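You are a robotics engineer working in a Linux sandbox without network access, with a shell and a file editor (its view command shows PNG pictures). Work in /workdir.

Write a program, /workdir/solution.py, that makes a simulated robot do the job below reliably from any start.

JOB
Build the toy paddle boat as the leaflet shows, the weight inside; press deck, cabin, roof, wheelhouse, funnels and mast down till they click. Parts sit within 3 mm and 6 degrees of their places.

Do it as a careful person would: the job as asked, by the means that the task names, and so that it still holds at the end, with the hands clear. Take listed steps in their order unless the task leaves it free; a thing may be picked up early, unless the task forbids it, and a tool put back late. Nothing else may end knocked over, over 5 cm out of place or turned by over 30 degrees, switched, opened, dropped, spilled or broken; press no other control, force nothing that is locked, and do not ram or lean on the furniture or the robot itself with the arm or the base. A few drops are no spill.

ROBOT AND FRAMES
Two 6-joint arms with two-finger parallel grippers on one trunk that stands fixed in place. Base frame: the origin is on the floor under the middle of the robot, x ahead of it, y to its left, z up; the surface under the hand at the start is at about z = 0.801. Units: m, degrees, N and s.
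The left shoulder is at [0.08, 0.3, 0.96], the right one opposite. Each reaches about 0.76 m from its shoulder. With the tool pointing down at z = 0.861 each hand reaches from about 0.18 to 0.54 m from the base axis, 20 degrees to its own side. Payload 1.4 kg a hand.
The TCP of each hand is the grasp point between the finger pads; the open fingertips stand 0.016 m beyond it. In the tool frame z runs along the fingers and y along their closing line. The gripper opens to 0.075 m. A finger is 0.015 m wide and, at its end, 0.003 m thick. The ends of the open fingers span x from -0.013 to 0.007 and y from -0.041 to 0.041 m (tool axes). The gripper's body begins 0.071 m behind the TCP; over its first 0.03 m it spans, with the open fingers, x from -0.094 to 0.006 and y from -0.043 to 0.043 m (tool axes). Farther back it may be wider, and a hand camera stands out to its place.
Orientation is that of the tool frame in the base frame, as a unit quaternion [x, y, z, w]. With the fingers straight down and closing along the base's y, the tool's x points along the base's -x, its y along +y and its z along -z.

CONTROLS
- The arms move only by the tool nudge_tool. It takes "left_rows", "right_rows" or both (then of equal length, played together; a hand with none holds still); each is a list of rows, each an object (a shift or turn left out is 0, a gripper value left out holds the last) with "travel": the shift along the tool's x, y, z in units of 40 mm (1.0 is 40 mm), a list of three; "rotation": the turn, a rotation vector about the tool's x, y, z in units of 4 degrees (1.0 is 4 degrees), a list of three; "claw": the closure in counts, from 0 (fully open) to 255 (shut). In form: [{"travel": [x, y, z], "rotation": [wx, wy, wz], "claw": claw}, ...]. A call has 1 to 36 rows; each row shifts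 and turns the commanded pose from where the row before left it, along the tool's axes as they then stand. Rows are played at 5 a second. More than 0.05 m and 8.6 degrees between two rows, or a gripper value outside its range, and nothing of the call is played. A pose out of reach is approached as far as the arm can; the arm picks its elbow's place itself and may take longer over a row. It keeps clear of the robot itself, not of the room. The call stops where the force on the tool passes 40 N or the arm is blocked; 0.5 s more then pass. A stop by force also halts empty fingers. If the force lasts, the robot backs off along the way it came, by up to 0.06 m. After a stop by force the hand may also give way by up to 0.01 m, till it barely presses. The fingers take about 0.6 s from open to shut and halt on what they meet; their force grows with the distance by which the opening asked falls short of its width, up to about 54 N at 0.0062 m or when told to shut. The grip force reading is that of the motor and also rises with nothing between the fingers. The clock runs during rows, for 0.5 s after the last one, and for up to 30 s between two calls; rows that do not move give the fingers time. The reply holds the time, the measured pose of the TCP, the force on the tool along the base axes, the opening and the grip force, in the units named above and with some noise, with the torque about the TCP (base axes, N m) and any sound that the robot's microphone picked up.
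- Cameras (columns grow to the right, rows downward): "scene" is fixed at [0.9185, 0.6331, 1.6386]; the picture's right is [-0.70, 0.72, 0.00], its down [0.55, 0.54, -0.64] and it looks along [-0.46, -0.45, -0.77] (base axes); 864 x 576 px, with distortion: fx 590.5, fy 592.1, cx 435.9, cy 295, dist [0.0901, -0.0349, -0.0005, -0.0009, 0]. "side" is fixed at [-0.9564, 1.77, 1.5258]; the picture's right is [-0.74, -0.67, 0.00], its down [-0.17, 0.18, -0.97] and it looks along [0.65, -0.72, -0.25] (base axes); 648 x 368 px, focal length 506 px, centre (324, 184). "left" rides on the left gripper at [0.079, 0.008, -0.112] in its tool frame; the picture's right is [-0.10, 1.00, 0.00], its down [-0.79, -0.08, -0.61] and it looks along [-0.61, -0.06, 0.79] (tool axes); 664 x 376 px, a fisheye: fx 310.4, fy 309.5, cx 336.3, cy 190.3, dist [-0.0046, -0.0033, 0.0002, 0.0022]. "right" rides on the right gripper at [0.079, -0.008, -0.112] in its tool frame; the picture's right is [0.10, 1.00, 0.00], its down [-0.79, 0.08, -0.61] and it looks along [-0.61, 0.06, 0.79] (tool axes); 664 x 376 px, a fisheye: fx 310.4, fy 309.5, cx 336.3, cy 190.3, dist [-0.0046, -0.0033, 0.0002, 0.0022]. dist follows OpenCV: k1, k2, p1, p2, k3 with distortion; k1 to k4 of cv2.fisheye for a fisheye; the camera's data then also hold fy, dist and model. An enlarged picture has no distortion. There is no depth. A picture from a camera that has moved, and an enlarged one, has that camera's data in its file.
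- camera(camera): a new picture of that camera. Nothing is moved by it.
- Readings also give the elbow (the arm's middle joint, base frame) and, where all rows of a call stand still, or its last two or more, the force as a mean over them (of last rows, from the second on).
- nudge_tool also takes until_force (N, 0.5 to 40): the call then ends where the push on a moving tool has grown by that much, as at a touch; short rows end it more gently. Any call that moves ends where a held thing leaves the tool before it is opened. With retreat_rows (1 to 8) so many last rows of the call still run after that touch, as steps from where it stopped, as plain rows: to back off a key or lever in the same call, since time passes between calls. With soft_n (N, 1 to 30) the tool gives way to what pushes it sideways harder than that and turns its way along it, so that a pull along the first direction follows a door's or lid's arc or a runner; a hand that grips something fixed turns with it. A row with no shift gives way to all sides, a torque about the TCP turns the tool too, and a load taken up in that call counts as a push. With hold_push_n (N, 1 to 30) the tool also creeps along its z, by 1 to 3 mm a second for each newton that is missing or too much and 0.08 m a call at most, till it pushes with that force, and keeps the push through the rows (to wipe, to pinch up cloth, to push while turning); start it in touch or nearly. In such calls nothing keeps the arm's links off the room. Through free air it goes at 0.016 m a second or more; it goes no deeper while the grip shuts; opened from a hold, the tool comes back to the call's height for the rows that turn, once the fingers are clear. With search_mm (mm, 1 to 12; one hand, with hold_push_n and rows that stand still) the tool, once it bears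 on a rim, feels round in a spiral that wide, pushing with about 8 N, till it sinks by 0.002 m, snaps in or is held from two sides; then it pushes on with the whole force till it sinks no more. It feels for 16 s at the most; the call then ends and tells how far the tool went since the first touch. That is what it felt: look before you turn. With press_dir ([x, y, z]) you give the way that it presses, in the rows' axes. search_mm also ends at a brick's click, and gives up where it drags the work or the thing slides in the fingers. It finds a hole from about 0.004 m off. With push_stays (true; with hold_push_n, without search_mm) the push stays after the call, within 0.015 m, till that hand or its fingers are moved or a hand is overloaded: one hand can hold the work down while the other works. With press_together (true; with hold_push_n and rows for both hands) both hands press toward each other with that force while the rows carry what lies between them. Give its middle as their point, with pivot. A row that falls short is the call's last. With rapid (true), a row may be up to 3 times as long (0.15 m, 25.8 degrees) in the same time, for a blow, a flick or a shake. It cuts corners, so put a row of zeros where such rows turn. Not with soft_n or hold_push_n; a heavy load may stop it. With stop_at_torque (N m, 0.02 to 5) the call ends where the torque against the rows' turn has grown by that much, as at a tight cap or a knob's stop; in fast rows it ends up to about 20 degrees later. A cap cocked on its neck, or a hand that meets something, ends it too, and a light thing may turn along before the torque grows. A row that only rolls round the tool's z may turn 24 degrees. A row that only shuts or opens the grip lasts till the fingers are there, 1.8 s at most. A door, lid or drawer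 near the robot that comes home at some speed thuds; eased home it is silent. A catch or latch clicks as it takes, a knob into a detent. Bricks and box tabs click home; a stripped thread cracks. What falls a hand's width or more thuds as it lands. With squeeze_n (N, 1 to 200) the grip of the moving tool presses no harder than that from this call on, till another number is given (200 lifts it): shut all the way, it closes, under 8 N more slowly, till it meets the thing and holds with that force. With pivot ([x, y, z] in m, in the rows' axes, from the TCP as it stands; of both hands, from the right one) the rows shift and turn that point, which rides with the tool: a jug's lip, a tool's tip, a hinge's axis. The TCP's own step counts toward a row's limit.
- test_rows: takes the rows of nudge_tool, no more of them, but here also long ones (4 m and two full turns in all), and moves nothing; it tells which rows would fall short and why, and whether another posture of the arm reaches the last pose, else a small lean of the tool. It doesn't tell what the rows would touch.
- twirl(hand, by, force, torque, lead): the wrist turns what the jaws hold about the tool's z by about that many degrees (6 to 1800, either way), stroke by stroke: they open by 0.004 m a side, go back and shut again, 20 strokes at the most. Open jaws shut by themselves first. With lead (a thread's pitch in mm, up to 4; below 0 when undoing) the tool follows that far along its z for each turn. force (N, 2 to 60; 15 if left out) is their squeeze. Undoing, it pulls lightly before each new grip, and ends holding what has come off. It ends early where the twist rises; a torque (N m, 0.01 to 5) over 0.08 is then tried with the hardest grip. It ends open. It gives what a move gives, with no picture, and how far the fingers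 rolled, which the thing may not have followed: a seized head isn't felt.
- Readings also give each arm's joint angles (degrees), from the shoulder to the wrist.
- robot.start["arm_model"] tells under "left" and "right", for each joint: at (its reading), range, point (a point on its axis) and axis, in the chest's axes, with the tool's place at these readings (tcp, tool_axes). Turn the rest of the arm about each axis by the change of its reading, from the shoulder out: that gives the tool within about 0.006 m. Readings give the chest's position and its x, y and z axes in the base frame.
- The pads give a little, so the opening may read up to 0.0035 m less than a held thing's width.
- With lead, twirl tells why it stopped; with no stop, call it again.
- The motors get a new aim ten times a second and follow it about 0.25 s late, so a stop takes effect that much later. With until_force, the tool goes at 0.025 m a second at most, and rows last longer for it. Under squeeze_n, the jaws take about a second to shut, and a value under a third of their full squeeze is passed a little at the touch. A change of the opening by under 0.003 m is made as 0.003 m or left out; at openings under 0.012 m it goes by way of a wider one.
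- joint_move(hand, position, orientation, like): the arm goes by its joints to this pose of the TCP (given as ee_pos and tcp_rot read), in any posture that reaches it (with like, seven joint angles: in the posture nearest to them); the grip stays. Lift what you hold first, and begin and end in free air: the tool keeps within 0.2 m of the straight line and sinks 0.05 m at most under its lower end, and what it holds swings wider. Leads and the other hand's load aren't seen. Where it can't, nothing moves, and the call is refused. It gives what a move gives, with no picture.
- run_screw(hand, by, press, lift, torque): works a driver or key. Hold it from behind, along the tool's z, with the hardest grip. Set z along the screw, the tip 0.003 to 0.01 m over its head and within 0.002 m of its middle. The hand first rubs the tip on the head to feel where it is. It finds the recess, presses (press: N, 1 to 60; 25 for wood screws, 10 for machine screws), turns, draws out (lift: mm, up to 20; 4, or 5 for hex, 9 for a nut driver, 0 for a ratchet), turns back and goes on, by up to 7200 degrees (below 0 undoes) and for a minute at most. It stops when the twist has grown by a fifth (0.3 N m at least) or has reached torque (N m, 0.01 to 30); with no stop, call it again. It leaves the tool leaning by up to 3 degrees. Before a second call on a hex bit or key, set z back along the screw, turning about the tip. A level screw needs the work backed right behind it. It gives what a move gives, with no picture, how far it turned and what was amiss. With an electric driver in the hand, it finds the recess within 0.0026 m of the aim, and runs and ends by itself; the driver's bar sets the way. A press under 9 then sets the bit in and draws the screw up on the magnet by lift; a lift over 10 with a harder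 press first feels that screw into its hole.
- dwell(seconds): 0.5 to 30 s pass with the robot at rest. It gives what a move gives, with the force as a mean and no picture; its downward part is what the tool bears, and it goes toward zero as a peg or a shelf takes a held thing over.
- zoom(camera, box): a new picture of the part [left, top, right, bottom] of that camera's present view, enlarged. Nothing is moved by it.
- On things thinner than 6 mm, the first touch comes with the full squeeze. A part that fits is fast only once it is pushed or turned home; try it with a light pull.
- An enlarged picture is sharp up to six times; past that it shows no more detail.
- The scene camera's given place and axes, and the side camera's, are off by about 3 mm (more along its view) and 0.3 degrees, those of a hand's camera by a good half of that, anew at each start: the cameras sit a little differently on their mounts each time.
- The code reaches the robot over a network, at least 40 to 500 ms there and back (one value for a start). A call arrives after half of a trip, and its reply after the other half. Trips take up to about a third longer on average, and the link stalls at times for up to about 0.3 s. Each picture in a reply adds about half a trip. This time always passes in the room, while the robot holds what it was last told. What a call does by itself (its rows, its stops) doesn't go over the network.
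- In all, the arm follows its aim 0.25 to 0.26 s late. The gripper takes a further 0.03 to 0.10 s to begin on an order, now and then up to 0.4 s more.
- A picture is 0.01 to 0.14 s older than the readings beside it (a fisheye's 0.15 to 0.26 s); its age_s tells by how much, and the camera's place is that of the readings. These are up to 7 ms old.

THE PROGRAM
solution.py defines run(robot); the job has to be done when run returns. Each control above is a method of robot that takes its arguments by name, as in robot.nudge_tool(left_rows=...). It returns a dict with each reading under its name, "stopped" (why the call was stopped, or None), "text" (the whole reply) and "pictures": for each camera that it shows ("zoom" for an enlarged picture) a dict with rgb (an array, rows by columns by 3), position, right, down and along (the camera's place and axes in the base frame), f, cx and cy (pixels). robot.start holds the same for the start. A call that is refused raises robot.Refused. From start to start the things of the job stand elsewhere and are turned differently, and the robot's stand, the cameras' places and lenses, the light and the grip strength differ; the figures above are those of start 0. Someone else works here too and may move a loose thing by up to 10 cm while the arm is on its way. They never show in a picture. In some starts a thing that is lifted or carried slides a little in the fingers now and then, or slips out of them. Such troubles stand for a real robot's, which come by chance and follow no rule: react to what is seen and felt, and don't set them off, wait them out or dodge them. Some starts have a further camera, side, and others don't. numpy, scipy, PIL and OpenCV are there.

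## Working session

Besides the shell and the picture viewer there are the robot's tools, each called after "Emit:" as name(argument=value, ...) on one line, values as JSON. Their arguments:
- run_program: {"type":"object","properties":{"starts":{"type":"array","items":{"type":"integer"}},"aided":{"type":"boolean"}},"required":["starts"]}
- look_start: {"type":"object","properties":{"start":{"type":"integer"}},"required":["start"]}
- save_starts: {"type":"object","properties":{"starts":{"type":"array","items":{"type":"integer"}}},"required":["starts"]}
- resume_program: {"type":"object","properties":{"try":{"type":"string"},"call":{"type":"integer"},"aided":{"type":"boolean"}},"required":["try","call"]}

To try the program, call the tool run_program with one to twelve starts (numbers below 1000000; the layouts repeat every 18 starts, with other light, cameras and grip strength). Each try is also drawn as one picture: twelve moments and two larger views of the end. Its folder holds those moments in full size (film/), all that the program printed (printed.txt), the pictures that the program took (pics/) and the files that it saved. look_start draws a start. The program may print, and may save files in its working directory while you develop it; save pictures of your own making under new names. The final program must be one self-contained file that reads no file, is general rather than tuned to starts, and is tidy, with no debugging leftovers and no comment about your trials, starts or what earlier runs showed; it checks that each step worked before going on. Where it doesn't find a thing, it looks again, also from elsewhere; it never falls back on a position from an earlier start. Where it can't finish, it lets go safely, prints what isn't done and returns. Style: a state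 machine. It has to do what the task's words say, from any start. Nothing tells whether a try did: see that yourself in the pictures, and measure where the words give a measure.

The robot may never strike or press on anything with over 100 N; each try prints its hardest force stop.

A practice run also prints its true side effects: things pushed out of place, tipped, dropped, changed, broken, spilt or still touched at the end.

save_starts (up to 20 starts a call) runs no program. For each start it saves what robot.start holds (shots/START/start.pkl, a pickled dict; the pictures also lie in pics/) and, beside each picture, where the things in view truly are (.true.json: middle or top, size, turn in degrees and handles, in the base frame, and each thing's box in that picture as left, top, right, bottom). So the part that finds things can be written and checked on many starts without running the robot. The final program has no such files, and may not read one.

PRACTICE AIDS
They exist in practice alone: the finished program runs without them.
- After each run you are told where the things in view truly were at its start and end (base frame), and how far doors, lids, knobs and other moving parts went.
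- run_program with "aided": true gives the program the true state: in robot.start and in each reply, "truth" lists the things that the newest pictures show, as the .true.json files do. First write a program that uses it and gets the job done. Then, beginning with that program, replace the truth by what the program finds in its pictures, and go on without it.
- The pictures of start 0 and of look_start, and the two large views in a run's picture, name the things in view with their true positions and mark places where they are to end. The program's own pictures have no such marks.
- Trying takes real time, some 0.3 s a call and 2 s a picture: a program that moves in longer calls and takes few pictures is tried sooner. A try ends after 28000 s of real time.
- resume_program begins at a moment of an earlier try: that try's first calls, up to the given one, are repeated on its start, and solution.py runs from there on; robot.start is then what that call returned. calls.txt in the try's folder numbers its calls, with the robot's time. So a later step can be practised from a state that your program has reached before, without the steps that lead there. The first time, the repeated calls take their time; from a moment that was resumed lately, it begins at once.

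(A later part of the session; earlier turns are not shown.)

Emit:
run_program(starts=[83,84,86,87,88,89,90,91,92,93,94,95], aided=true)

```text
start 83: the program ran to its end; ended at 822 s after 421 calls; force stops 0; side effects: none; picture: runs/028_start83/film.png
truly, at the start (base frame, m): boat hull middle [0.473, -0.093, 0.834], turned -92.0 degrees; metal weight middle [0.436, 0.317, 0.818], turned -155.0 degrees; paddle wheel middle [0.428, 0.128, 0.828], turned -91.0 degrees; green flag middle [0.371, 0.074, 0.815], turned -84.0 degrees; life ring middle [0.394, -0.005, 0.812], turned 53.0 degrees; boat deck middle [0.53, 0.185, 0.816], turned -92.0 degrees; boat cabin middle [0.497, -0.402, 0.824], turned -92.0 degrees; cabin roof middle [0.396, -0.363, 0.821], turned -78.0 degrees; boat wheelhouse middle [0.468, -0.246, 0.822], turned -25.0 degrees; orange funnel middle [0.46, -0.541, 0.812], turned 94.0 degrees; orange funnel middle [0.566, -0.172, 0.816], turned -63.0 degrees; boat mast middle [0.418, -0.463, 0.847], turned -92.0 degrees; boat work board middle [0.467, -0.094, 0.807], turned -92.0 degrees; dabber dish middle [0.636, -0.384, 0.889], slid to -0.0 (shut 0.0, open 0.004); polish remover dabber middle [0.636, -0.384, 0.84], turned -92.0 degrees; spare toothbrush head middle [0.641, 0.201, 0.837], turned -92.0 degrees
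truly, at the end (base frame, m): boat hull middle [0.469, -0.094, 0.834], turned -91.0 degrees; metal weight middle [0.469, -0.105, 0.842], turned 89.0 degrees; paddle wheel middle [0.472, 0.005, 0.845], turned -91.0 degrees; green flag middle [0.467, -0.18, 0.918], turned -92.0 degrees; life ring middle [0.47, -0.045, 0.853], turned -158.0 degrees; boat deck middle [0.468, -0.115, 0.852], turned -91.0 degrees; boat cabin middle [0.468, -0.106, 0.865], turned -92.0 degrees; cabin roof middle [0.468, -0.106, 0.888], turned -91.0 degrees; boat wheelhouse middle [0.468, -0.126, 0.902], turned 89.0 degrees; orange funnel middle [0.454, -0.08, 0.909], turned -36.0 degrees; orange funnel middle [0.484, -0.081, 0.909], turned 140.0 degrees; boat mast middle [0.467, -0.17, 0.888], turned -86.0 degrees; dabber dish middle [0.636, -0.384, 0.889], slid to -0.0 (shut 0.0, open 0.004); polish remover dabber middle [0.636, -0.384, 0.84], turned -92.0 degrees; gel pot lid middle [0.633, -0.494, 0.826], turned -92.0 degrees; gel polish pot middle [0.633, -0.494, 0.81], turned -92.0 degrees
truly, parts that move: dabber dish slides from 0 (shut) to 4 (open) mm: -0 at the start, -0 to -0 on the way, -0 at the end; nail care drawer slides from 0 (shut) to 425 (open) mm: 0 at the start, 0 to 0 on the way, 0 at the end
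The boat is built.

start 84: the program ran to its end; ended at 689 s after 419 calls; force stops 0; side effects: none; picture: runs/028_start84/film.png
truly, at the start (base frame, m): boat hull middle [0.406, -0.04, 0.83], turned -91.0 degrees; metal weight middle [0.302, 0.04, 0.813], turned 164.0 degrees; paddle wheel middle [0.32, 0.28, 0.824], turned -26.0 degrees; green flag middle [0.323, 0.386, 0.811], turned 17.0 degrees; life ring middle [0.479, 0.077, 0.807], turned -95.0 degrees; boat deck middle [0.462, 0.237, 0.812], turned -91.0 degrees; boat cabin middle [0.464, -0.242, 0.819], turned -177.0 degrees; cabin roof middle [0.455, -0.404, 0.816], turned 126.0 degrees; boat wheelhouse middle [0.29, -0.256, 0.817], turned 178.0 degrees; orange funnel middle [0.283, -0.328, 0.811], turned 63.0 degrees; orange funnel middle [0.385, -0.335, 0.812], turned 42.0 degrees; boat mast middle [0.354, -0.411, 0.843], turned -91.0 degrees; boat work board middle [0.401, -0.042, 0.803], turned -91.0 degrees; spare toothbrush head middle [0.576, 0.242, 0.832], turned -91.0 degrees; spare toothbrush head middle [0.576, 0.212, 0.832], turned -91.0 degrees; dabber dish middle [0.573, -0.343, 0.884], slid to -0.0 (shut 0.0, open 0.004)
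truly, at the end (base frame, m): boat hull middle [0.405, -0.042, 0.83], turned -91.0 degrees; metal weight middle [0.404, -0.055, 0.837], turned -91.0 degrees; paddle wheel middle [0.406, 0.055, 0.84], turned -91.0 degrees; green flag middle [0.405, -0.128, 0.914], turned -90.0 degrees; life ring middle [0.405, 0.007, 0.848], turned 94.0 degrees; boat deck middle [0.405, -0.063, 0.848], turned -90.0 degrees; boat cabin middle [0.405, -0.054, 0.86], turned -90.0 degrees; cabin roof middle [0.405, -0.054, 0.884], turned -91.0 degrees; boat wheelhouse middle [0.405, -0.074, 0.898], turned 180.0 degrees; orange funnel middle [0.39, -0.029, 0.905], turned 162.0 degrees; orange funnel middle [0.42, -0.03, 0.905], turned 147.0 degrees; boat mast middle [0.404, -0.118, 0.884], turned -86.0 degrees; dabber dish middle [0.573, -0.343, 0.884], slid to -0.0 (shut 0.0, open 0.004); gel pot lid middle [0.57, -0.453, 0.821], turned -91.0 degrees; polish remover dabber middle [0.573, -0.343, 0.836], turned -91.0 degrees; first false fingernail middle [0.569, -0.521, 0.814], turned -91.0 degrees
truly, parts that move: dabber dish slides from 0 (shut) to 4 (open) mm: -0 at the start, -0 to -0 on the way, -0 at the end; nail care drawer slides from 0 (shut) to 425 (open) mm: 0 at the start, 0 to 0 on the way, 0 at the end; makeup drawer slides from 0 (shut) to 425 (open) mm: 0 at the start, 0 to 0 on the way, 0 at the end
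The boat is built.

start 86: the program ran to its end; ended at 742 s after 446 calls; force stops 0; side effects: none; picture: runs/028_start86/film.png
truly, at the start (base frame, m): boat hull middle [0.399, 0.024, 0.827], turned -88.0 degrees; metal weight middle [0.309, 0.087, 0.81], turned 156.0 degrees; paddle wheel middle [0.302, 0.269, 0.821], turned 67.0 degrees; green flag middle [0.307, 0.161, 0.808], turned 38.0 degrees; life ring middle [0.304, 0.44, 0.804], turned -166.0 degrees; boat deck middle [0.444, 0.373, 0.809], turned 92.0 degrees; boat cabin middle [0.331, -0.145, 0.816], turned 158.0 degrees; cabin roof middle [0.44, -0.257, 0.813], turned -120.0 degrees; boat wheelhouse middle [0.306, -0.259, 0.814], turned 32.0 degrees; orange funnel middle [0.28, 0.035, 0.808], turned 165.0 degrees; orange funnel middle [0.345, -0.311, 0.809], turned 153.0 degrees; boat mast middle [0.369, -0.349, 0.84], turned -88.0 degrees; boat work board middle [0.394, 0.022, 0.8], turned -88.0 degrees; dabber dish middle [0.581, -0.255, 0.881], slid to -0.0 (shut 0.0, open 0.004); boat leaflet middle [0.612, 0.031, 0.924], turned -88.0 degrees; spare toothbrush head middle [0.549, 0.299, 0.829], turned -88.0 degrees
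truly, at the end (base frame, m): boat hull middle [0.396, 0.02, 0.827], turned -88.0 degrees; metal weight middle [0.396, 0.008, 0.834], turned 92.0 degrees; paddle wheel middle [0.392, 0.117, 0.837], turned 92.0 degrees; green flag middle [0.399, -0.066, 0.911], turned -88.0 degrees; life ring middle [0.395, 0.068, 0.845], turned 39.0 degrees; boat deck middle [0.397, -0.001, 0.845], turned -88.0 degrees; boat cabin middle [0.396, 0.008, 0.857], turned -88.0 degrees; cabin roof middle [0.396, 0.008, 0.88], turned -88.0 degrees; boat wheelhouse middle [0.397, -0.012, 0.895], turned -178.0 degrees; orange funnel middle [0.381, 0.032, 0.902], turned 166.0 degrees; orange funnel middle [0.411, 0.033, 0.902], turned 163.0 degrees; boat mast middle [0.399, -0.056, 0.881], turned -70.0 degrees; pacifier middle [0.55, 0.514, 0.814], turned -88.0 degrees; spare toothbrush head middle [0.548, 0.329, 0.829], turned -88.0 degrees; tweezers middle [0.555, 0.405, 0.794], turned -8.0 degrees; spare toothbrush head middle [0.549, 0.299, 0.829], turned -88.0 degrees
truly, parts that move: dabber dish slides from 0 (shut) to 4 (open) mm: -0 at the start, -0 to -0 on the way, -0 at the end; nail care drawer slides from 0 (shut) to 425 (open) mm: 0 at the start, 0 to 0 on the way, 0 at the end; makeup drawer slides from 0 (shut) to 425 (open) mm: 0 at the start, 0 to 0 on the way, 0 at the end
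The boat is built.

start 87: the program ran to its end; ended at 786 s after 466 calls; force stops 0; side effects: none; picture: runs/028_start87/film.png
truly, at the start (base frame, m): boat hull middle [0.491, -0.03, 0.836], turned 124.0 degrees; metal weight middle [0.599, 0.355, 0.82], turned -18.0 degrees; paddle wheel middle [0.456, 0.29, 0.831], turned -52.0 degrees; green flag middle [0.471, 0.362, 0.817], turned -39.0 degrees; life ring middle [0.469, 0.177, 0.814], turned -139.0 degrees; boat deck middle [0.568, 0.238, 0.818], turned -96.0 degrees; boat cabin middle [0.5, -0.248, 0.826], turned 83.0 degrees; cabin roof middle [0.478, -0.456, 0.823], turned 143.0 degrees; boat wheelhouse middle [0.363, -0.214, 0.824], turned 163.0 degrees; orange funnel middle [0.368, -0.414, 0.818], turned -59.0 degrees; orange funnel middle [0.377, -0.315, 0.818], turned 23.0 degrees; boat mast middle [0.408, -0.401, 0.849], turned -96.0 degrees; dabber dish middle [0.636, -0.326, 0.891], slid to -0.0 (shut 0.0, open 0.004); polish remover dabber middle [0.636, -0.326, 0.842], turned -96.0 degrees; gel pot lid middle [0.625, -0.435, 0.828], turned -96.0 degrees; gel polish pot middle [0.625, -0.435, 0.812], turned -96.0 degrees
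truly, at the end (base frame, m): boat hull middle [0.409, -0.048, 0.836], turned 84.0 degrees; metal weight middle [0.411, -0.037, 0.844], turned -96.0 degrees; paddle wheel middle [0.399, -0.146, 0.847], turned -96.0 degrees; green flag middle [0.418, 0.037, 0.92], turned 84.0 degrees; life ring middle [0.405, -0.096, 0.855], turned 103.0 degrees; boat deck middle [0.412, -0.027, 0.854], turned 84.0 degrees; boat cabin middle [0.411, -0.036, 0.867], turned 84.0 degrees; cabin roof middle [0.411, -0.036, 0.89], turned 84.0 degrees; boat wheelhouse middle [0.413, -0.016, 0.904], turned 174.0 degrees; orange funnel middle [0.423, -0.063, 0.911], turned -22.0 degrees; orange funnel middle [0.393, -0.06, 0.911], turned 53.0 degrees; boat mast middle [0.417, 0.027, 0.89], turned -85.0 degrees; dabber dish middle [0.636, -0.326, 0.891], slid to -0.0 (shut 0.0, open 0.004); gel pot lid middle [0.625, -0.435, 0.828], turned -96.0 degrees; first false fingernail middle [0.618, -0.503, 0.821], turned -96.0 degrees; gel polish pot middle [0.625, -0.435, 0.812], turned -96.0 degrees
truly, parts that move: dabber dish slides from 0 (shut) to 4 (open) mm: -0 at the start, -0 to -0 on the way, -0 at the end; nail care drawer slides from 0 (shut) to 425 (open) mm: 0 at the start, 0 to 0 on the way, 0 at the end; makeup drawer slides from 0 (shut) to 425 (open) mm: 0 at the start, 0 to 0 on the way, 0 at the end
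The boat is built.

start 88: the program ran to its end; ended at 564 s after 391 calls; force stops 0; side effects: none; picture: runs/028_start88/film.png
truly, at the start (base frame, m): boat hull middle [0.391, 0.082, 0.835], turned -101.0 degrees; metal weight middle [0.292, 0.145, 0.819], turned -55.0 degrees; paddle wheel middle [0.328, 0.32, 0.83], turned -89.0 degrees; green flag middle [0.322, 0.451, 0.816], turned -3.0 degrees; life ring middle [0.265, 0.235, 0.813], turned -15.0 degrees; boat deck middle [0.428, 0.314, 0.817], turned -89.0 degrees; boat cabin middle [0.352, -0.181, 0.825], turned -167.0 degrees; cabin roof middle [0.452, -0.242, 0.822], turned -170.0 degrees; boat wheelhouse middle [0.354, -0.109, 0.823], turned 113.0 degrees; orange funnel middle [0.418, -0.059, 0.817], turned 163.0 degrees; orange funnel middle [0.285, -0.179, 0.817], turned 0.0 degrees; boat mast middle [0.345, -0.339, 0.848], turned -89.0 degrees; spare toothbrush head middle [0.539, 0.305, 0.838], turned -89.0 degrees; spare toothbrush head middle [0.539, 0.335, 0.838], turned -89.0 degrees; dabber dish middle [0.559, -0.25, 0.89], slid to -0.0 (shut 0.0, open 0.004); polish remover dabber middle [0.559, -0.25, 0.841], turned -89.0 degrees
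truly, at the end (base frame, m): boat hull middle [0.389, 0.082, 0.835], turned -100.0 degrees; metal weight middle [0.388, 0.069, 0.843], turned -101.0 degrees; paddle wheel middle [0.407, 0.178, 0.846], turned 80.0 degrees; green flag middle [0.374, -0.004, 0.919], turned -100.0 degrees; life ring middle [0.399, 0.13, 0.854], turned -33.0 degrees; boat deck middle [0.386, 0.061, 0.853], turned -100.0 degrees; boat cabin middle [0.387, 0.07, 0.866], turned -100.0 degrees; cabin roof middle [0.387, 0.07, 0.889], turned -100.0 degrees; boat wheelhouse middle [0.384, 0.05, 0.903], turned 170.0 degrees; orange funnel middle [0.377, 0.097, 0.91], turned 169.0 degrees; orange funnel middle [0.407, 0.092, 0.91], turned 92.0 degrees; boat mast middle [0.376, 0.007, 0.889], turned -84.0 degrees; spare toothbrush head middle [0.539, 0.335, 0.838], turned -89.0 degrees; pacifier middle [0.545, 0.52, 0.823], turned -89.0 degrees; second false fingernail middle [0.563, -0.444, 0.819], turned -89.0 degrees; third false fingernail middle [0.563, -0.46, 0.819], turned -89.0 degrees
truly, parts that move: dabber dish slides from 0 (shut) to 4 (open) mm: -0 at the start, -0 to -0 on the way, -0 at the end; nail care drawer slides from 0 (shut) to 425 (open) mm: 0 at the start, 0 to 0 on the way, 0 at the end
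The boat is built.

start 89: the program ran to its end; ended at 636 s after 416 calls; force stops 0; side effects: none; picture: runs/028_start89/film.png
truly, at the start (base frame, m): boat hull middle [0.435, -0.136, 0.829], turned -112.0 degrees; metal weight middle [0.504, 0.317, 0.803], turned -172.0 degrees; paddle wheel middle [0.424, 0.239, 0.823], turned -110.0 degrees; green flag middle [0.376, 0.181, 0.81], turned -97.0 degrees; life ring middle [0.541, -0.107, 0.806], turned -96.0 degrees; boat deck middle [0.542, 0.137, 0.811], turned -96.0 degrees; boat cabin middle [0.443, -0.385, 0.818], turned -77.0 degrees; cabin roof middle [0.464, -0.526, 0.815], turned 92.0 degrees; boat wheelhouse middle [0.361, -0.421, 0.816], turned 141.0 degrees; orange funnel middle [0.344, -0.278, 0.811], turned 105.0 degrees; orange funnel middle [0.565, -0.527, 0.803], turned 131.0 degrees; boat mast middle [0.378, -0.5, 0.842], turned -96.0 degrees; boat work board middle [0.457, -0.136, 0.802], turned -96.0 degrees; dabber dish middle [0.602, -0.439, 0.883], slid to -0.0 (shut 0.0, open 0.004); polish remover dabber middle [0.602, -0.439, 0.835], turned -96.0 degrees; boat leaflet middle [0.675, -0.16, 0.926], turned -96.0 degrees
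truly, at the end (base frame, m): boat hull middle [0.43, -0.135, 0.829], turned -110.0 degrees; metal weight middle [0.426, -0.145, 0.836], turned 70.0 degrees; paddle wheel middle [0.462, -0.042, 0.839], turned -110.0 degrees; green flag middle [0.402, -0.216, 0.913], turned -108.0 degrees; life ring middle [0.447, -0.088, 0.847], turned -87.0 degrees; boat deck middle [0.423, -0.154, 0.847], turned -110.0 degrees; boat cabin middle [0.426, -0.146, 0.859], turned 70.0 degrees; cabin roof middle [0.426, -0.146, 0.882], turned -110.0 degrees; boat wheelhouse middle [0.419, -0.165, 0.897], turned 70.0 degrees; orange funnel middle [0.449, -0.128, 0.904], turned 151.0 degrees; orange funnel middle [0.421, -0.117, 0.904], turned 63.0 degrees; boat mast middle [0.405, -0.206, 0.883], turned -115.0 degrees; dabber dish middle [0.602, -0.439, 0.883], slid to -0.0 (shut 0.0, open 0.004); polish remover dabber middle [0.602, -0.439, 0.835], turned -96.0 degrees; gel pot lid middle [0.59, -0.548, 0.82], turned -96.0 degrees; gel polish pot middle [0.59, -0.548, 0.804], turned -96.0 degrees
truly, parts that move: dabber dish slides from 0 (shut) to 4 (open) mm: -0 at the start, -0 to -0 on the way, -0 at the end; roller set switch turns from -11 (shut) to 11 (open) degrees: -11 at the start, -11 to -11 on the way, -11 at the end; makeup drawer slides from 0 (shut) to 425 (open) mm: 0 at the start, 0 to 0 on the way, 0 at the end; nail care drawer slides from 0 (shut) to 425 (open) mm: 0 at the start, 0 to 0 on the way, 0 at the end
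The boat is built.

start 90: the program ran to its end; ended at 921 s after 579 calls; force stops 0; side effects: none; picture: runs/028_start90/film.png
truly, at the start (base frame, m): boat hull middle [0.585, 0.085, 0.828], turned -88.0 degrees; metal weight middle [0.526, 0.256, 0.812], turned 23.0 degrees; paddle wheel middle [0.46, 0.157, 0.823], turned 20.0 degrees; green flag middle [0.414, 0.38, 0.809], turned -102.0 degrees; life ring middle [0.421, 0.017, 0.806], turned -149.0 degrees; boat deck middle [0.527, 0.455, 0.81], turned -60.0 degrees; boat cabin middle [0.509, -0.131, 0.818], turned 155.0 degrees; cabin roof middle [0.607, -0.282, 0.815], turned -87.0 degrees; boat wheelhouse middle [0.453, -0.046, 0.816], turned -53.0 degrees; orange funnel middle [0.547, -0.195, 0.81], turned 138.0 degrees; orange funnel middle [0.458, -0.365, 0.81], turned 21.0 degrees; boat mast middle [0.505, -0.347, 0.841], turned -87.0 degrees; dabber dish middle [0.716, -0.251, 0.883], slid to -0.0 (shut 0.0, open 0.004); polish remover dabber middle [0.716, -0.251, 0.834], turned -87.0 degrees; gel pot lid middle [0.722, -0.361, 0.819], turned -87.0 degrees; gel polish pot middle [0.722, -0.361, 0.804], turned -87.0 degrees
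truly, at the end (base frame, m): boat hull middle [0.516, 0.193, 0.828], turned 122.0 degrees; metal weight middle [0.511, 0.203, 0.836], turned -58.0 degrees; paddle wheel middle [0.567, 0.11, 0.839], turned -58.0 degrees; green flag middle [0.47, 0.266, 0.912], turned 122.0 degrees; life ring middle [0.543, 0.151, 0.847], turned 10.0 degrees; boat deck middle [0.505, 0.211, 0.846], turned 122.0 degrees; boat cabin middle [0.51, 0.203, 0.859], turned 122.0 degrees; cabin roof middle [0.51, 0.203, 0.882], turned 122.0 degrees; boat wheelhouse middle [0.499, 0.22, 0.896], turned -58.0 degrees; orange funnel middle [0.536, 0.19, 0.903], turned -140.0 degrees; orange funnel middle [0.511, 0.174, 0.903], turned 178.0 degrees; boat mast middle [0.476, 0.257, 0.882], turned 4.0 degrees; pacifier middle [0.674, 0.518, 0.816], turned -87.0 degrees; spare toothbrush head middle [0.674, 0.333, 0.831], turned -87.0 degrees
truly, parts that move: dabber dish slides from 0 (shut) to 4 (open) mm: -0 at the start, -0 to -0 on the way, -0 at the end; nail care drawer slides from 0 (shut) to 425 (open) mm: 0 at the start, 0 to 0 on the way, 0 at the end; makeup drawer slides from 0 (shut) to 425 (open) mm: 0 at the start, 0 to 0 on the way, 0 at the end
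The boat is built.

start 91: the program ran to its end; ended at 702 s after 433 calls; force stops 0; side effects: none; picture: runs/028_start91/film.png
truly, at the start (base frame, m): boat hull middle [0.462, -0.049, 0.833], turned -96.0 degrees; metal weight middle [0.531, -0.082, 0.817], turned 88.0 degrees; paddle wheel middle [0.461, 0.172, 0.828], turned -128.0 degrees; green flag middle [0.618, 0.191, 0.806], turned 3.0 degrees; life ring middle [0.377, -0.124, 0.811], turned 31.0 degrees; boat deck middle [0.516, 0.384, 0.814], turned 126.0 degrees; boat cabin middle [0.498, -0.216, 0.823], turned 22.0 degrees; cabin roof middle [0.353, -0.485, 0.816], turned 177.0 degrees; boat wheelhouse middle [0.365, -0.32, 0.821], turned -117.0 degrees; orange funnel middle [0.431, -0.373, 0.815], turned 76.0 degrees; orange funnel middle [0.563, -0.381, 0.807], turned -14.0 degrees; boat mast middle [0.377, -0.414, 0.846], turned -96.0 degrees; dabber dish middle [0.601, -0.353, 0.888], slid to -0.0 (shut 0.0, open 0.004); polish remover dabber middle [0.601, -0.353, 0.839], turned -96.0 degrees; gel pot lid middle [0.589, -0.462, 0.824], turned -96.0 degrees; gel polish pot middle [0.589, -0.462, 0.809], turned -96.0 degrees
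truly, at the end (base frame, m): boat hull middle [0.459, -0.052, 0.833], turned -96.0 degrees; metal weight middle [0.457, -0.064, 0.841], turned 84.0 degrees; paddle wheel middle [0.468, 0.045, 0.844], turned -96.0 degrees; green flag middle [0.45, -0.138, 0.917], turned -94.0 degrees; life ring middle [0.463, -0.004, 0.852], turned 73.0 degrees; boat deck middle [0.456, -0.073, 0.851], turned -96.0 degrees; boat cabin middle [0.457, -0.064, 0.864], turned 84.0 degrees; cabin roof middle [0.457, -0.064, 0.887], turned -96.0 degrees; boat wheelhouse middle [0.455, -0.084, 0.901], turned 174.0 degrees; orange funnel middle [0.475, -0.041, 0.908], turned 172.0 degrees; orange funnel middle [0.445, -0.037, 0.908], turned 56.0 degrees; boat mast middle [0.45, -0.128, 0.887], turned -95.0 degrees; dabber dish middle [0.601, -0.353, 0.888], slid to -0.0 (shut 0.0, open 0.004); gel pot lid middle [0.589, -0.462, 0.824], turned -96.0 degrees; first false fingernail middle [0.582, -0.53, 0.817], turned -96.0 degrees; second false fingernail middle [0.58, -0.546, 0.817], turned -96.0 degrees
truly, parts that move: dabber dish slides from 0 (shut) to 4 (open) mm: -0 at the start, -0 to -0 on the way, -0 at the end; makeup drawer slides from 0 (shut) to 425 (open) mm: 0 at the start, 0 to 0 on the way, 0 at the end; nail care drawer slides from 0 (shut) to 425 (open) mm: 0 at the start, 0 to 0 on the way, 0 at the end
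The boat is built.

start 92: the program ran to its end; ended at 719 s after 415 calls; force stops 0; side effects: none; picture: runs/028_start92/film.png
truly, at the start (base frame, m): boat hull middle [0.305, -0.184, 0.84], turned 104.0 degrees; metal weight middle [0.309, 0.282, 0.824], turned -29.0 degrees; paddle wheel middle [0.257, -0.014, 0.835], turned 136.0 degrees; green flag middle [0.455, 0.166, 0.813], turned -104.0 degrees; life ring middle [0.395, -0.178, 0.818], turned -87.0 degrees; boat deck middle [0.385, 0.146, 0.822], turned -86.0 degrees; boat cabin middle [0.456, -0.541, 0.83], turned -120.0 degrees; cabin roof middle [0.381, -0.443, 0.827], turned -177.0 degrees; boat wheelhouse middle [0.363, -0.555, 0.828], turned 80.0 degrees; orange funnel middle [0.477, -0.365, 0.822], turned 123.0 degrees; orange funnel middle [0.382, -0.345, 0.822], turned -105.0 degrees; boat mast middle [0.333, -0.51, 0.853], turned -86.0 degrees; pacifier middle [0.498, 0.373, 0.828], turned -87.0 degrees; tweezers middle [0.504, 0.264, 0.808], turned -7.0 degrees; spare toothbrush head middle [0.499, 0.188, 0.843], turned -87.0 degrees; spare toothbrush head middle [0.501, 0.158, 0.843], turned -87.0 degrees
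truly, at the end (base frame, m): boat hull middle [0.303, -0.185, 0.84], turned 104.0 degrees; metal weight middle [0.3, -0.173, 0.848], turned -77.0 degrees; paddle wheel middle [0.327, -0.28, 0.851], turned -76.0 degrees; green flag middle [0.283, -0.102, 0.924], turned 104.0 degrees; life ring middle [0.315, -0.233, 0.859], turned 6.0 degrees; boat deck middle [0.298, -0.165, 0.858], turned 104.0 degrees; boat cabin middle [0.3, -0.174, 0.871], turned -76.0 degrees; cabin roof middle [0.3, -0.174, 0.894], turned 104.0 degrees; boat wheelhouse middle [0.295, -0.154, 0.908], turned -166.0 degrees; orange funnel middle [0.321, -0.194, 0.915], turned -85.0 degrees; orange funnel middle [0.291, -0.201, 0.915], turned -107.0 degrees; boat mast middle [0.285, -0.111, 0.894], turned 95.0 degrees; dabber dish middle [0.544, -0.395, 0.895], slid to -0.0 (shut 0.0, open 0.004); dental retainer middle [0.507, 0.466, 0.81], turned -67.0 degrees; polish remover dabber middle [0.544, -0.395, 0.846], turned -87.0 degrees; pacifier middle [0.498, 0.373, 0.828], turned -87.0 degrees
truly, parts that move: dabber dish slides from 0 (shut) to 4 (open) mm: -0 at the start, -0 to -0 on the way, -0 at the end; nail care drawer slides from 0 (shut) to 425 (open) mm: 0 at the start, 0 to 0 on the way, 0 at the end
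The boat is built.

start 93: the program ran to its end; ended at 628 s after 416 calls; force stops 0; side effects: none; picture: runs/028_start93/film.png
truly, at the start (base frame, m): boat hull middle [0.411, -0.018, 0.841], turned -88.0 degrees; metal weight middle [0.321, 0.042, 0.825], turned -179.0 degrees; paddle wheel middle [0.35, 0.266, 0.836], turned -88.0 degrees; green flag middle [0.405, 0.14, 0.822], turned -126.0 degrees; life ring middle [0.302, 0.11, 0.819], turned -32.0 degrees; boat deck middle [0.45, 0.263, 0.823], turned -88.0 degrees; boat cabin middle [0.478, -0.203, 0.831], turned -88.0 degrees; cabin roof middle [0.506, -0.436, 0.828], turned 113.0 degrees; boat wheelhouse middle [0.409, -0.257, 0.829], turned 4.0 degrees; orange funnel middle [0.38, -0.434, 0.823], turned 85.0 degrees; orange funnel middle [0.497, -0.128, 0.823], turned -80.0 degrees; boat mast middle [0.38, -0.391, 0.854], turned -88.0 degrees; spare toothbrush head middle [0.561, 0.286, 0.844], turned -88.0 degrees; spare toothbrush head middle [0.562, 0.256, 0.844], turned -88.0 degrees; tweezers middle [0.568, 0.362, 0.809], turned -8.0 degrees; dabber dish middle [0.593, -0.298, 0.896], slid to -0.0 (shut 0.0, open 0.004)
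truly, at the end (base frame, m): boat hull middle [0.406, -0.019, 0.841], turned -87.0 degrees; metal weight middle [0.407, -0.031, 0.849], turned -87.0 degrees; paddle wheel middle [0.401, 0.079, 0.852], turned -86.0 degrees; green flag middle [0.411, -0.105, 0.925], turned -85.0 degrees; life ring middle [0.405, 0.03, 0.86], turned 10.0 degrees; boat deck middle [0.407, -0.04, 0.859], turned -87.0 degrees; boat cabin middle [0.407, -0.031, 0.872], turned -87.0 degrees; cabin roof middle [0.407, -0.031, 0.895], turned -87.0 degrees; boat wheelhouse middle [0.408, -0.051, 0.909], turned -87.0 degrees; orange funnel middle [0.391, -0.007, 0.916], turned 173.0 degrees; orange funnel middle [0.421, -0.005, 0.916], turned 168.0 degrees; boat mast middle [0.41, -0.095, 0.895], turned -81.0 degrees; pacifier middle [0.564, 0.471, 0.829], turned -88.0 degrees; dabber dish middle [0.593, -0.298, 0.896], slid to -0.0 (shut 0.0, open 0.004); gel pot lid middle [0.597, -0.408, 0.833], turned -88.0 degrees; dental retainer middle [0.574, 0.563, 0.811], turned -68.0 degrees
truly, parts that move: dabber dish slides from 0 (shut) to 4 (open) mm: -0 at the start, -0 to -0 on the way, -0 at the end; nail care drawer slides from 0 (shut) to 425 (open) mm: 0 at the start, 0 to 0 on the way, 0 at the end
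The boat is built.

start 94: the program ran to its end; ended at 637 s after 400 calls; force stops 0; side effects: none; picture: runs/028_start94/film.png
truly, at the start (base frame, m): boat hull middle [0.415, -0.04, 0.836], turned -88.0 degrees; metal weight middle [0.356, 0.322, 0.819], turned -172.0 degrees; paddle wheel middle [0.347, 0.182, 0.83], turned -83.0 degrees; green flag middle [0.304, 0.119, 0.817], turned -169.0 degrees; life ring middle [0.506, -0.082, 0.813], turned 93.0 degrees; boat deck middle [0.447, 0.187, 0.818], turned -83.0 degrees; boat cabin middle [0.486, -0.279, 0.825], turned 172.0 degrees; cabin roof middle [0.513, -0.434, 0.822], turned -140.0 degrees; boat wheelhouse middle [0.319, -0.058, 0.823], turned 75.0 degrees; orange funnel middle [0.388, -0.446, 0.818], turned 37.0 degrees; orange funnel middle [0.436, -0.504, 0.818], turned 11.0 degrees; boat mast middle [0.432, -0.471, 0.849], turned -83.0 degrees; tweezers middle [0.556, 0.295, 0.803], turned -3.0 degrees; spare toothbrush head middle [0.555, 0.219, 0.838], turned -83.0 degrees; pacifier middle [0.542, 0.404, 0.823], turned -83.0 degrees; spare toothbrush head middle [0.558, 0.189, 0.838], turned -83.0 degrees
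truly, at the end (base frame, m): boat hull middle [0.408, -0.041, 0.836], turned -87.0 degrees; metal weight middle [0.409, -0.054, 0.843], turned 93.0 degrees; paddle wheel middle [0.403, 0.056, 0.846], turned -87.0 degrees; green flag middle [0.412, -0.128, 0.92], turned -87.0 degrees; life ring middle [0.406, 0.008, 0.854], turned 116.0 degrees; boat deck middle [0.409, -0.062, 0.854], turned -87.0 degrees; boat cabin middle [0.409, -0.053, 0.867], turned -87.0 degrees; cabin roof middle [0.409, -0.053, 0.89], turned -87.0 degrees; boat wheelhouse middle [0.41, -0.073, 0.904], turned 93.0 degrees; orange funnel middle [0.422, -0.028, 0.911], turned 170.0 degrees; orange funnel middle [0.392, -0.029, 0.911], turned 144.0 degrees; boat mast middle [0.412, -0.117, 0.89], turned -79.0 degrees; pacifier middle [0.542, 0.404, 0.823], turned -83.0 degrees; dental retainer middle [0.545, 0.496, 0.806], turned -63.0 degrees; dabber dish middle [0.636, -0.361, 0.891], slid to -0.0 (shut 0.0, open 0.004); bangle middle [0.548, 0.606, 0.806], turned -83.0 degrees
truly, parts that move: dabber dish slides from 0 (shut) to 4 (open) mm: -0 at the start, -0 to -0 on the way, -0 at the end; nail care drawer slides from 0 (shut) to 425 (open) mm: 0 at the start, 0 to 0 on the way, 0 at the end; wax warmer dial turns from 0 (shut) to 140 (open) degrees: 0 at the start, 0 to 0 on the way, 0 at the end; makeup drawer slides from 0 (shut) to 425 (open) mm: 0 at the start, 0 to 0 on the way, 0 at the end
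The boat is built.

start 95: the program ran to its end; ended at 731 s after 447 calls; force stops 0; side effects: none; picture: runs/028_start95/film.png
truly, at the start (base frame, m): boat hull middle [0.347, -0.153, 0.835], turned -57.0 degrees; metal weight middle [0.321, 0.093, 0.818], turned 52.0 degrees; paddle wheel middle [0.327, 0.156, 0.829], turned -93.0 degrees; green flag middle [0.385, 0.278, 0.816], turned 51.0 degrees; life ring middle [0.396, 0.008, 0.812], turned -173.0 degrees; boat deck middle [0.426, 0.144, 0.817], turned -93.0 degrees; boat cabin middle [0.394, -0.352, 0.824], turned -48.0 degrees; cabin roof middle [0.362, -0.539, 0.821], turned -102.0 degrees; boat wheelhouse middle [0.31, 0.003, 0.822], turned -115.0 degrees; orange funnel middle [0.251, -0.435, 0.816], turned -70.0 degrees; orange funnel middle [0.263, -0.517, 0.816], turned 4.0 degrees; boat mast middle [0.298, -0.502, 0.848], turned -93.0 degrees; pacifier middle [0.558, 0.341, 0.822], turned -93.0 degrees; polish remover dabber middle [0.518, -0.428, 0.841], turned -93.0 degrees; tweezers middle [0.552, 0.232, 0.802], turned -13.0 degrees; boat work board middle [0.357, -0.134, 0.808], turned -93.0 degrees
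truly, at the end (base frame, m): boat hull middle [0.347, -0.155, 0.835], turned -56.0 degrees; metal weight middle [0.354, -0.165, 0.842], turned 124.0 degrees; paddle wheel middle [0.293, -0.073, 0.845], turned 124.0 degrees; green flag middle [0.396, -0.227, 0.919], turned -58.0 degrees; life ring middle [0.32, -0.114, 0.853], turned -64.0 degrees; boat deck middle [0.359, -0.173, 0.853], turned -56.0 degrees; boat cabin middle [0.354, -0.165, 0.865], turned 124.0 degrees; cabin roof middle [0.354, -0.165, 0.888], turned -56.0 degrees; boat wheelhouse middle [0.365, -0.182, 0.902], turned -57.0 degrees; orange funnel middle [0.328, -0.153, 0.909], turned 36.0 degrees; orange funnel middle [0.353, -0.136, 0.909], turned 162.0 degrees; boat mast middle [0.39, -0.218, 0.889], turned -58.0 degrees; dabber dish middle [0.518, -0.428, 0.889], slid to -0.0 (shut 0.0, open 0.004); polish remover dabber middle [0.518, -0.428, 0.841], turned -93.0 degrees; gel pot lid middle [0.512, -0.538, 0.826], turned -93.0 degrees; gel polish pot middle [0.512, -0.538, 0.81], turned -93.0 degrees
truly, parts that move: nail care drawer slides from 0 (shut) to 425 (open) mm: 0 at the start, 0 to 0 on the way, 0 at the end; dabber dish slides from 0 (shut) to 4 (open) mm: -0 at the start, -0 to -0 on the way, -0 at the end; makeup drawer slides from 0 (shut) to 425 (open) mm: 0 at the start, 0 to 0 on the way, 0 at the end
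The boat is built.
```

```bash
cd /workdir; timeout 100 python dev/end.py 028; for s in 83 84 86 87 88 89 90 91 92 93 94 95; do echo "== $s"; grep -h "SETBACK\|ASIDE\|AGAIN\|MOVED\|SEARCH\|thud\|pop\|left the" runs/028_start$s/out.txt | cut -c1-140 | head -8; done
```

```text
/028_start83 wheel [-1.   1.3  0.3] est 1.0 flag [ 0.1  0.2 -0.2] -1 ring [0.  0.4 0.3] worst paddle wheel 1.7
/028_start84 wheel [ 1.1 -0.2 -0.4] est -0.1 flag [0.1 1.  0.1] 1 ring [ 0.1 -0.6 -0.4] worst metal weight 1.4
/028_start86 wheel [ 0.8 -0.8 -0.2] est -1.0 flag [-0.   0.   0.3] 0 ring [ 0.9  0.6 -0.2] worst paddle wheel 1.2
/028_start87 wheel [-0.6  0.6  0.3] est 0.6 flag [-0.6  0.3 -0.2] -0 ring [ 0.8 -0.3  0.3] worst metal weight 1.1
/028_start88 wheel [0.3 0.1 0.3] est 0.1 flag [ 1.2 -0.  -0.2] 0 ring [-0.1  0.8  0.3] worst metal weight 1.3
/028_start89 wheel [ 0.2 -1.5 -0.2] est -1.2 flag [0.2 1.1 0.3] 2 ring [-0.5  0.  -0.2] worst paddle wheel 1.5
/028_start90 wheel [1.  1.2 0.3] est 1.1 flag [ 0.7  0.3 -0.2] -0 ring [-0.6 -0.3  0.3] worst paddle wheel 1.6
/028_start91 wheel [ 0.4 -0.5  0.3] est -1.0 flag [ 0.2  0.8 -0.2] 2 ring [ 0.6 -0.4  0.3] worst green flag 0.8
/028_start92 wheel [ 0.4 -0.5  0.3] est -0.5 flag [-0.3 -0.6 -0.2] 0 ring [-0.1 -0.2  0.3] worst metal weight 0.8
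/028_start93 wheel [-0.1 -0.9  0.3] est -0.5 flag [ 0.2  0.5 -0.2] 2 ring [0.  0.8 0.3] worst paddle wheel 0.9
/028_start94 wheel [ 0.9 -0.4 -0.5] est 0.3 flag [ 1.1 -0.6 -0. ] 0 ring [ 0.   0.2 -0.5] worst green flag 1.3
/028_start95 wheel [-0.3  0.8 -0.1] est 0.7 flag [0.9 0.3 0.4] -2 ring [-0.3  0.3 -0.1] worst green flag 1.0
== 83
 480 c260 p80   MOVED [ 0. 0. 0. -0. -0. -0.]
 482 c261 p80 SEARCH funnel
 527 c275 p86   MOVED [ 4.1 1. -0.4 0.6 -0.2 1. ]
 530 c276 p86 SEARCH funnel
 570 c292 p92   ASIDE [ 5.2 -19.3 0. ]
== 84
== 86
== 87
 186 c104 p32 SEARCH ring
 543 c332 p98   MOVED [ 1.1 -0.4 -1. -1.6 -1.1 -0.6]
 544 c333 p98 SEARCH funnel
 555 c337 p100   MOVED [ 0.4 2.3 -0. -0.3 -0.1 -1.4]
 557 c338 p100 SEARCH funnel
== 88
== 89
== 90
 687 c429 p121   AGAIN [2. 2. 3.3 0. 0.3 0.6]
== 91
  58 c22 p11 SEARCH weight
== 92
== 93
== 94
 251 c148 p50   MOVED [-53.8 -30. -0.7 -0.3 0.1 0.5]
== 95
 516 c318 p95   MOVED [ 2.2 2. -0.5 -0.8 -0.1 -0.2]
 518 c319 p95 SEARCH funnel
```

```bash
cd /workdir; dev/lg 28 83 | grep -v "move\|opening" | awk '$1>=465 && $1<=620' | cut -c1-150; dev/lg 28 87 | grep -v "move\|opening" | awk '$1>=530 && $1<=585' | cut -c1-150;  dev/lg 28 95 | grep -v "move\|opening" | awk '$1>=505 && $1<=545' | cut -c1-150; python - <<'E'
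import cv2,numpy as np
L=[(83,80),(83,86),(83,91),(83,92),(87,98),(87,100),(95,94),(95,95)]
ims=[cv2.resize(cv2.imread('/workdir/runs/028_start%d/o%03d.jpg'%k),(380,380)) for k in L]
cv2.imwrite('/workdir/v/a.png',np.vstack([np.hstack(ims[k:k+4]) for k in (0,4)]))
E
```

```text
 470 c257 p79 CHECKED wheelho True 0.65 [ 0 -0.2 -0.3 -0.8 0 0.1] ('true', [([ 32 , 0.1, 68 , -180 , 0 ])])
 470 c257 p79 PLAN funnel right cost 11.4 width 19 to roof [30.1 59.9] [35 35.]
 470 c257 p79 FETCH funnel
 480 c260 p79 amiss [('funnel', (0.07))]
 480 c260 p79 amiss [('funnel', (0.07))]
 480 c260 p80 spot funnel ('0.26', ([ -2.3, -126.8, 9 ]), ([ 1 , -0.3, 0 ]))
 480 c260 p80 MOVED [ 0 0 0 -0 -0 -0.]
 482 c261 p80 SEARCH funnel
 501 c266 p82 spot funnel ('0.23', ([ 20.2, -96.3, 9 ]), ([ 1 , -0.3, 0 ]))
 501 c266 p82 spot funnel ('0.02', ([ 2.4, 27.3, 102.9]), ([-0.6, -0.5, 0.6]))
 509 c268 p83 spot funnel ('0.27', ([ 20 , -96.8, 9.2]), ([ 1 , -0.3, 0 ]))
 509 c268 p83 spot funnel ('0.26', ([ 20.6, -97.4, 9.1]), ([ 1 , -0.3, 0 ]))
 516 c270 p84 spot funnel ('0.53', ([ 20.3, -95.4, 9.1]), ([ 1 , -0.3, 0 ]))
 516 c270 p84 PLAN funnel right cost 10.6 width 19 to roof [43.9 45.2] [35 35.]
 516 c270 p84 FETCH funnel
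 521 c272 p84 amiss [('funnel', (0.41))]
 521 c272 p85 spot funnel ('0.28', ([ 24.3, -90.2, 8.9]), ([ 1 , -0.3, 0 ]))
 527 c275 p85 amiss [('funnel', (0.29))]
 527 c275 p86 spot funnel ('0.01', ([ 23.7, -71.3, 44 ]), ([-0., -0., -1.]))
 527 c275 p86 MOVED [ 4.1 1 -0.4 0.6 -0.2 1 ]
 530 c276 p86 SEARCH funnel
 542 c280 p88 spot funnel ('0.51', ([ 20.4, -98.9, 9 ]), ([ 1 , -0.3, 0 ]))
 542 c280 p88 spot funnel ('0.02', ([25.6, 27.6, 99.6]), ([-0.6, 0.6, 0.6]))
 550 c282 p89 spot funnel ('0.53', ([ 21.1, -98.8, 9.1]), ([ 1 , -0.3, 0 ]))
 550 c282 p89 spot funnel ('0.53', ([ 21.1, -98.8, 9.1]), ([ 1 , -0.3, 0 ]))
 554 c284 p90 spot funnel ('0.58', ([ 20.2, -98.2, 9.3]), ([ 1 , -0.3, 0 ]))
 554 c284 p90 PLAN funnel right cost 10.6 width 19 to roof [43.5 45.1] [35 35.]
 554 c284 p90 FETCH funnel
 559 c286 p90 amiss [('funnel', (0.4))]
 559 c286 p91 spot funnel ('0.30', ([ 21.7, -95.9, 3.9]), ([ 0.9, -0.4, 0.1]))
 564 c289 p91 amiss [('funnel', (0.34))]
 564 c289 p92 spot funnel ('0.10', ([ 21.2, -80.6, 9 ]), ([ 1 , -0.3, 0 ]))
 569 c291 p92 grasp miss [-0.2 -0.4 0 0.1 -0.4 -0 ]
 570 c292 p92 ASIDE [ 5.2 -19.3 0 ]
 576 c294 p92 BRING funnel
 588 c296 p92 LINE_UP funnel
 588 c298 p94 in hand [-0.6 -0.3 -0.1 3.2 -0.4 -2.5]
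 597 c306 p98 SLIDE_ON funnel
 597 c306 p98 above [-0.3 -1.2 0.6 -0.3 0.2 0.1]
 601 c307 p98 stir [0.4 0.9 5.6] [0.5 0.6 0.4]
 605 c309 p98 down [ 0.9 0.2 1.4 -0.4 -0.2 -0.2]
 605 c309 p98 PRESS funnel
 607 c311 p98 pushed 9 [-0.5 -1.2 6.5] [ 0.1 0.1 -4.8] lead 8
 609 c313 p98 pushed 15 [ 0.6 2.8 13.8] [-0.7 1 -7 ] lead 12
 612 c315 p98 TEXT ['heard: snap'] None
 612 c315 p98 pushed 20 [ 0.3 0.7 18.6] [ -1.4 2.7 -10 ] lead 17
 617 c320 p100 CHECKED funnel True 0.59 [ 0.2 0.1 0.1 -0.1 -0.1 0.5] ('true', [([ 448 , 6.6, -22 , -179 , 100 ]), ([ -12.6, 15.6, 75 , -129 , 0 ])])
 617 c320 p100 PLAN funnel right cost 10.3 width 19 to roof [24.7 75 ] [34.6 34.6]
 617 c320 p100 FETCH funnel
 534 c330 p97 CHECKED funnel True 0.65 [-0 -1.2 0 0.1 -0.2 0.1] ('true', [([-368.3, 2.5, -18 , 174 , 88 ]), ([-13.6, 14.7, 75 , -31 , 0 ])])
 534 c330 p97 PLAN funnel right cost 10.2 width 19 to board [42.8 45 ] [34.6 34.6]
 534 c330 p97 FETCH funnel
 543 c332 p97 amiss [('funnel', (0.35))]
 543 c332 p98 spot funnel ('0.27', ([ -65.1, -406.7, 8.8]), ([ 1 , -0.3, 0 ]))
 543 c332 p98 MOVED [ 1.1 -0.4 -1 -1.6 -1.1 -0.6]
 544 c333 p98 SEARCH funnel
 550 c335 p99 spot funnel ('0.65', ([ -66.2, -406 , 9 ]), ([ 1 , -0.3, 0 ]))
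 550 c335 p99 PLAN funnel right cost 10.2 width 19 to board [44.2 45 ] [34.6 34.6]
 550 c335 p99 FETCH funnel
 555 c337 p99 amiss [('funnel', (0.36))]
 555 c337 p100 spot funnel None
 555 c337 p100 MOVED [ 0.4 2.3 -0 -0.3 -0.1 -1.4]
 557 c338 p100 SEARCH funnel
 562 c340 p101 spot funnel ('0.74', ([ -66.3, -406.1, 9 ]), ([ 1 , -0.3, 0 ]))
 562 c340 p101 PLAN funnel right cost 10.2 width 19 to board [44.2 45 ] [34.6 34.6]
 562 c340 p101 FETCH funnel
 568 c342 p101 amiss [('funnel', (0.37))]
 568 c342 p102 spot funnel ('0.03', ([ -49.1, -415.3, 9 ]), ([ 1 , -0.3, 0 ]))
 573 c345 p102 amiss [('funnel', (0.37))]
 573 c345 p103 spot funnel None
 576 c347 p103 grasp miss [ 1.1 -1.7 0.8 0.3 0.3 -0.1]
 580 c349 p103 SET_DOWN funnel
 512 c315 p94 spot funnel ('0.35', ([ -82.2, -325 , 8.9]), ([ 1 , -0.3, 0 ]))
 516 c318 p94 amiss [('funnel', (0.41))]
 516 c318 p95 spot funnel None
 516 c318 p95 MOVED [ 2.2 2 -0.5 -0.8 -0.1 -0.2]
 518 c319 p95 SEARCH funnel
 522 c321 p96 spot funnel ('0.52', ([ -82.4, -325.4, 9 ]), ([ 1 , -0.3, 0 ]))
 522 c321 p96 spot funnel ('0.51', ([ -82.5, -325.5, 9 ]), ([ 1 , -0.3, 0 ]))
 530 c323 p97 spot funnel ('0.74', ([ -82.6, -326.2, 9.1]), ([ 1 , -0.3, 0 ]))
 530 c323 p97 PLAN funnel right cost 10.9 width 19 to board [45.5 45 ] [29.6 34.6]
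 530 c323 p97 FETCH funnel
 537 c325 p98 spot funnel ('0.38', ([ -82 , -325.9, 8.9]), ([ 1 , -0.3, 0 ]))
 541 c328 p99 spot funnel None
 544 c330 p99 grasp miss [ 0.3 -0.2 0.6 0.2 -0.2 -0 ]
```

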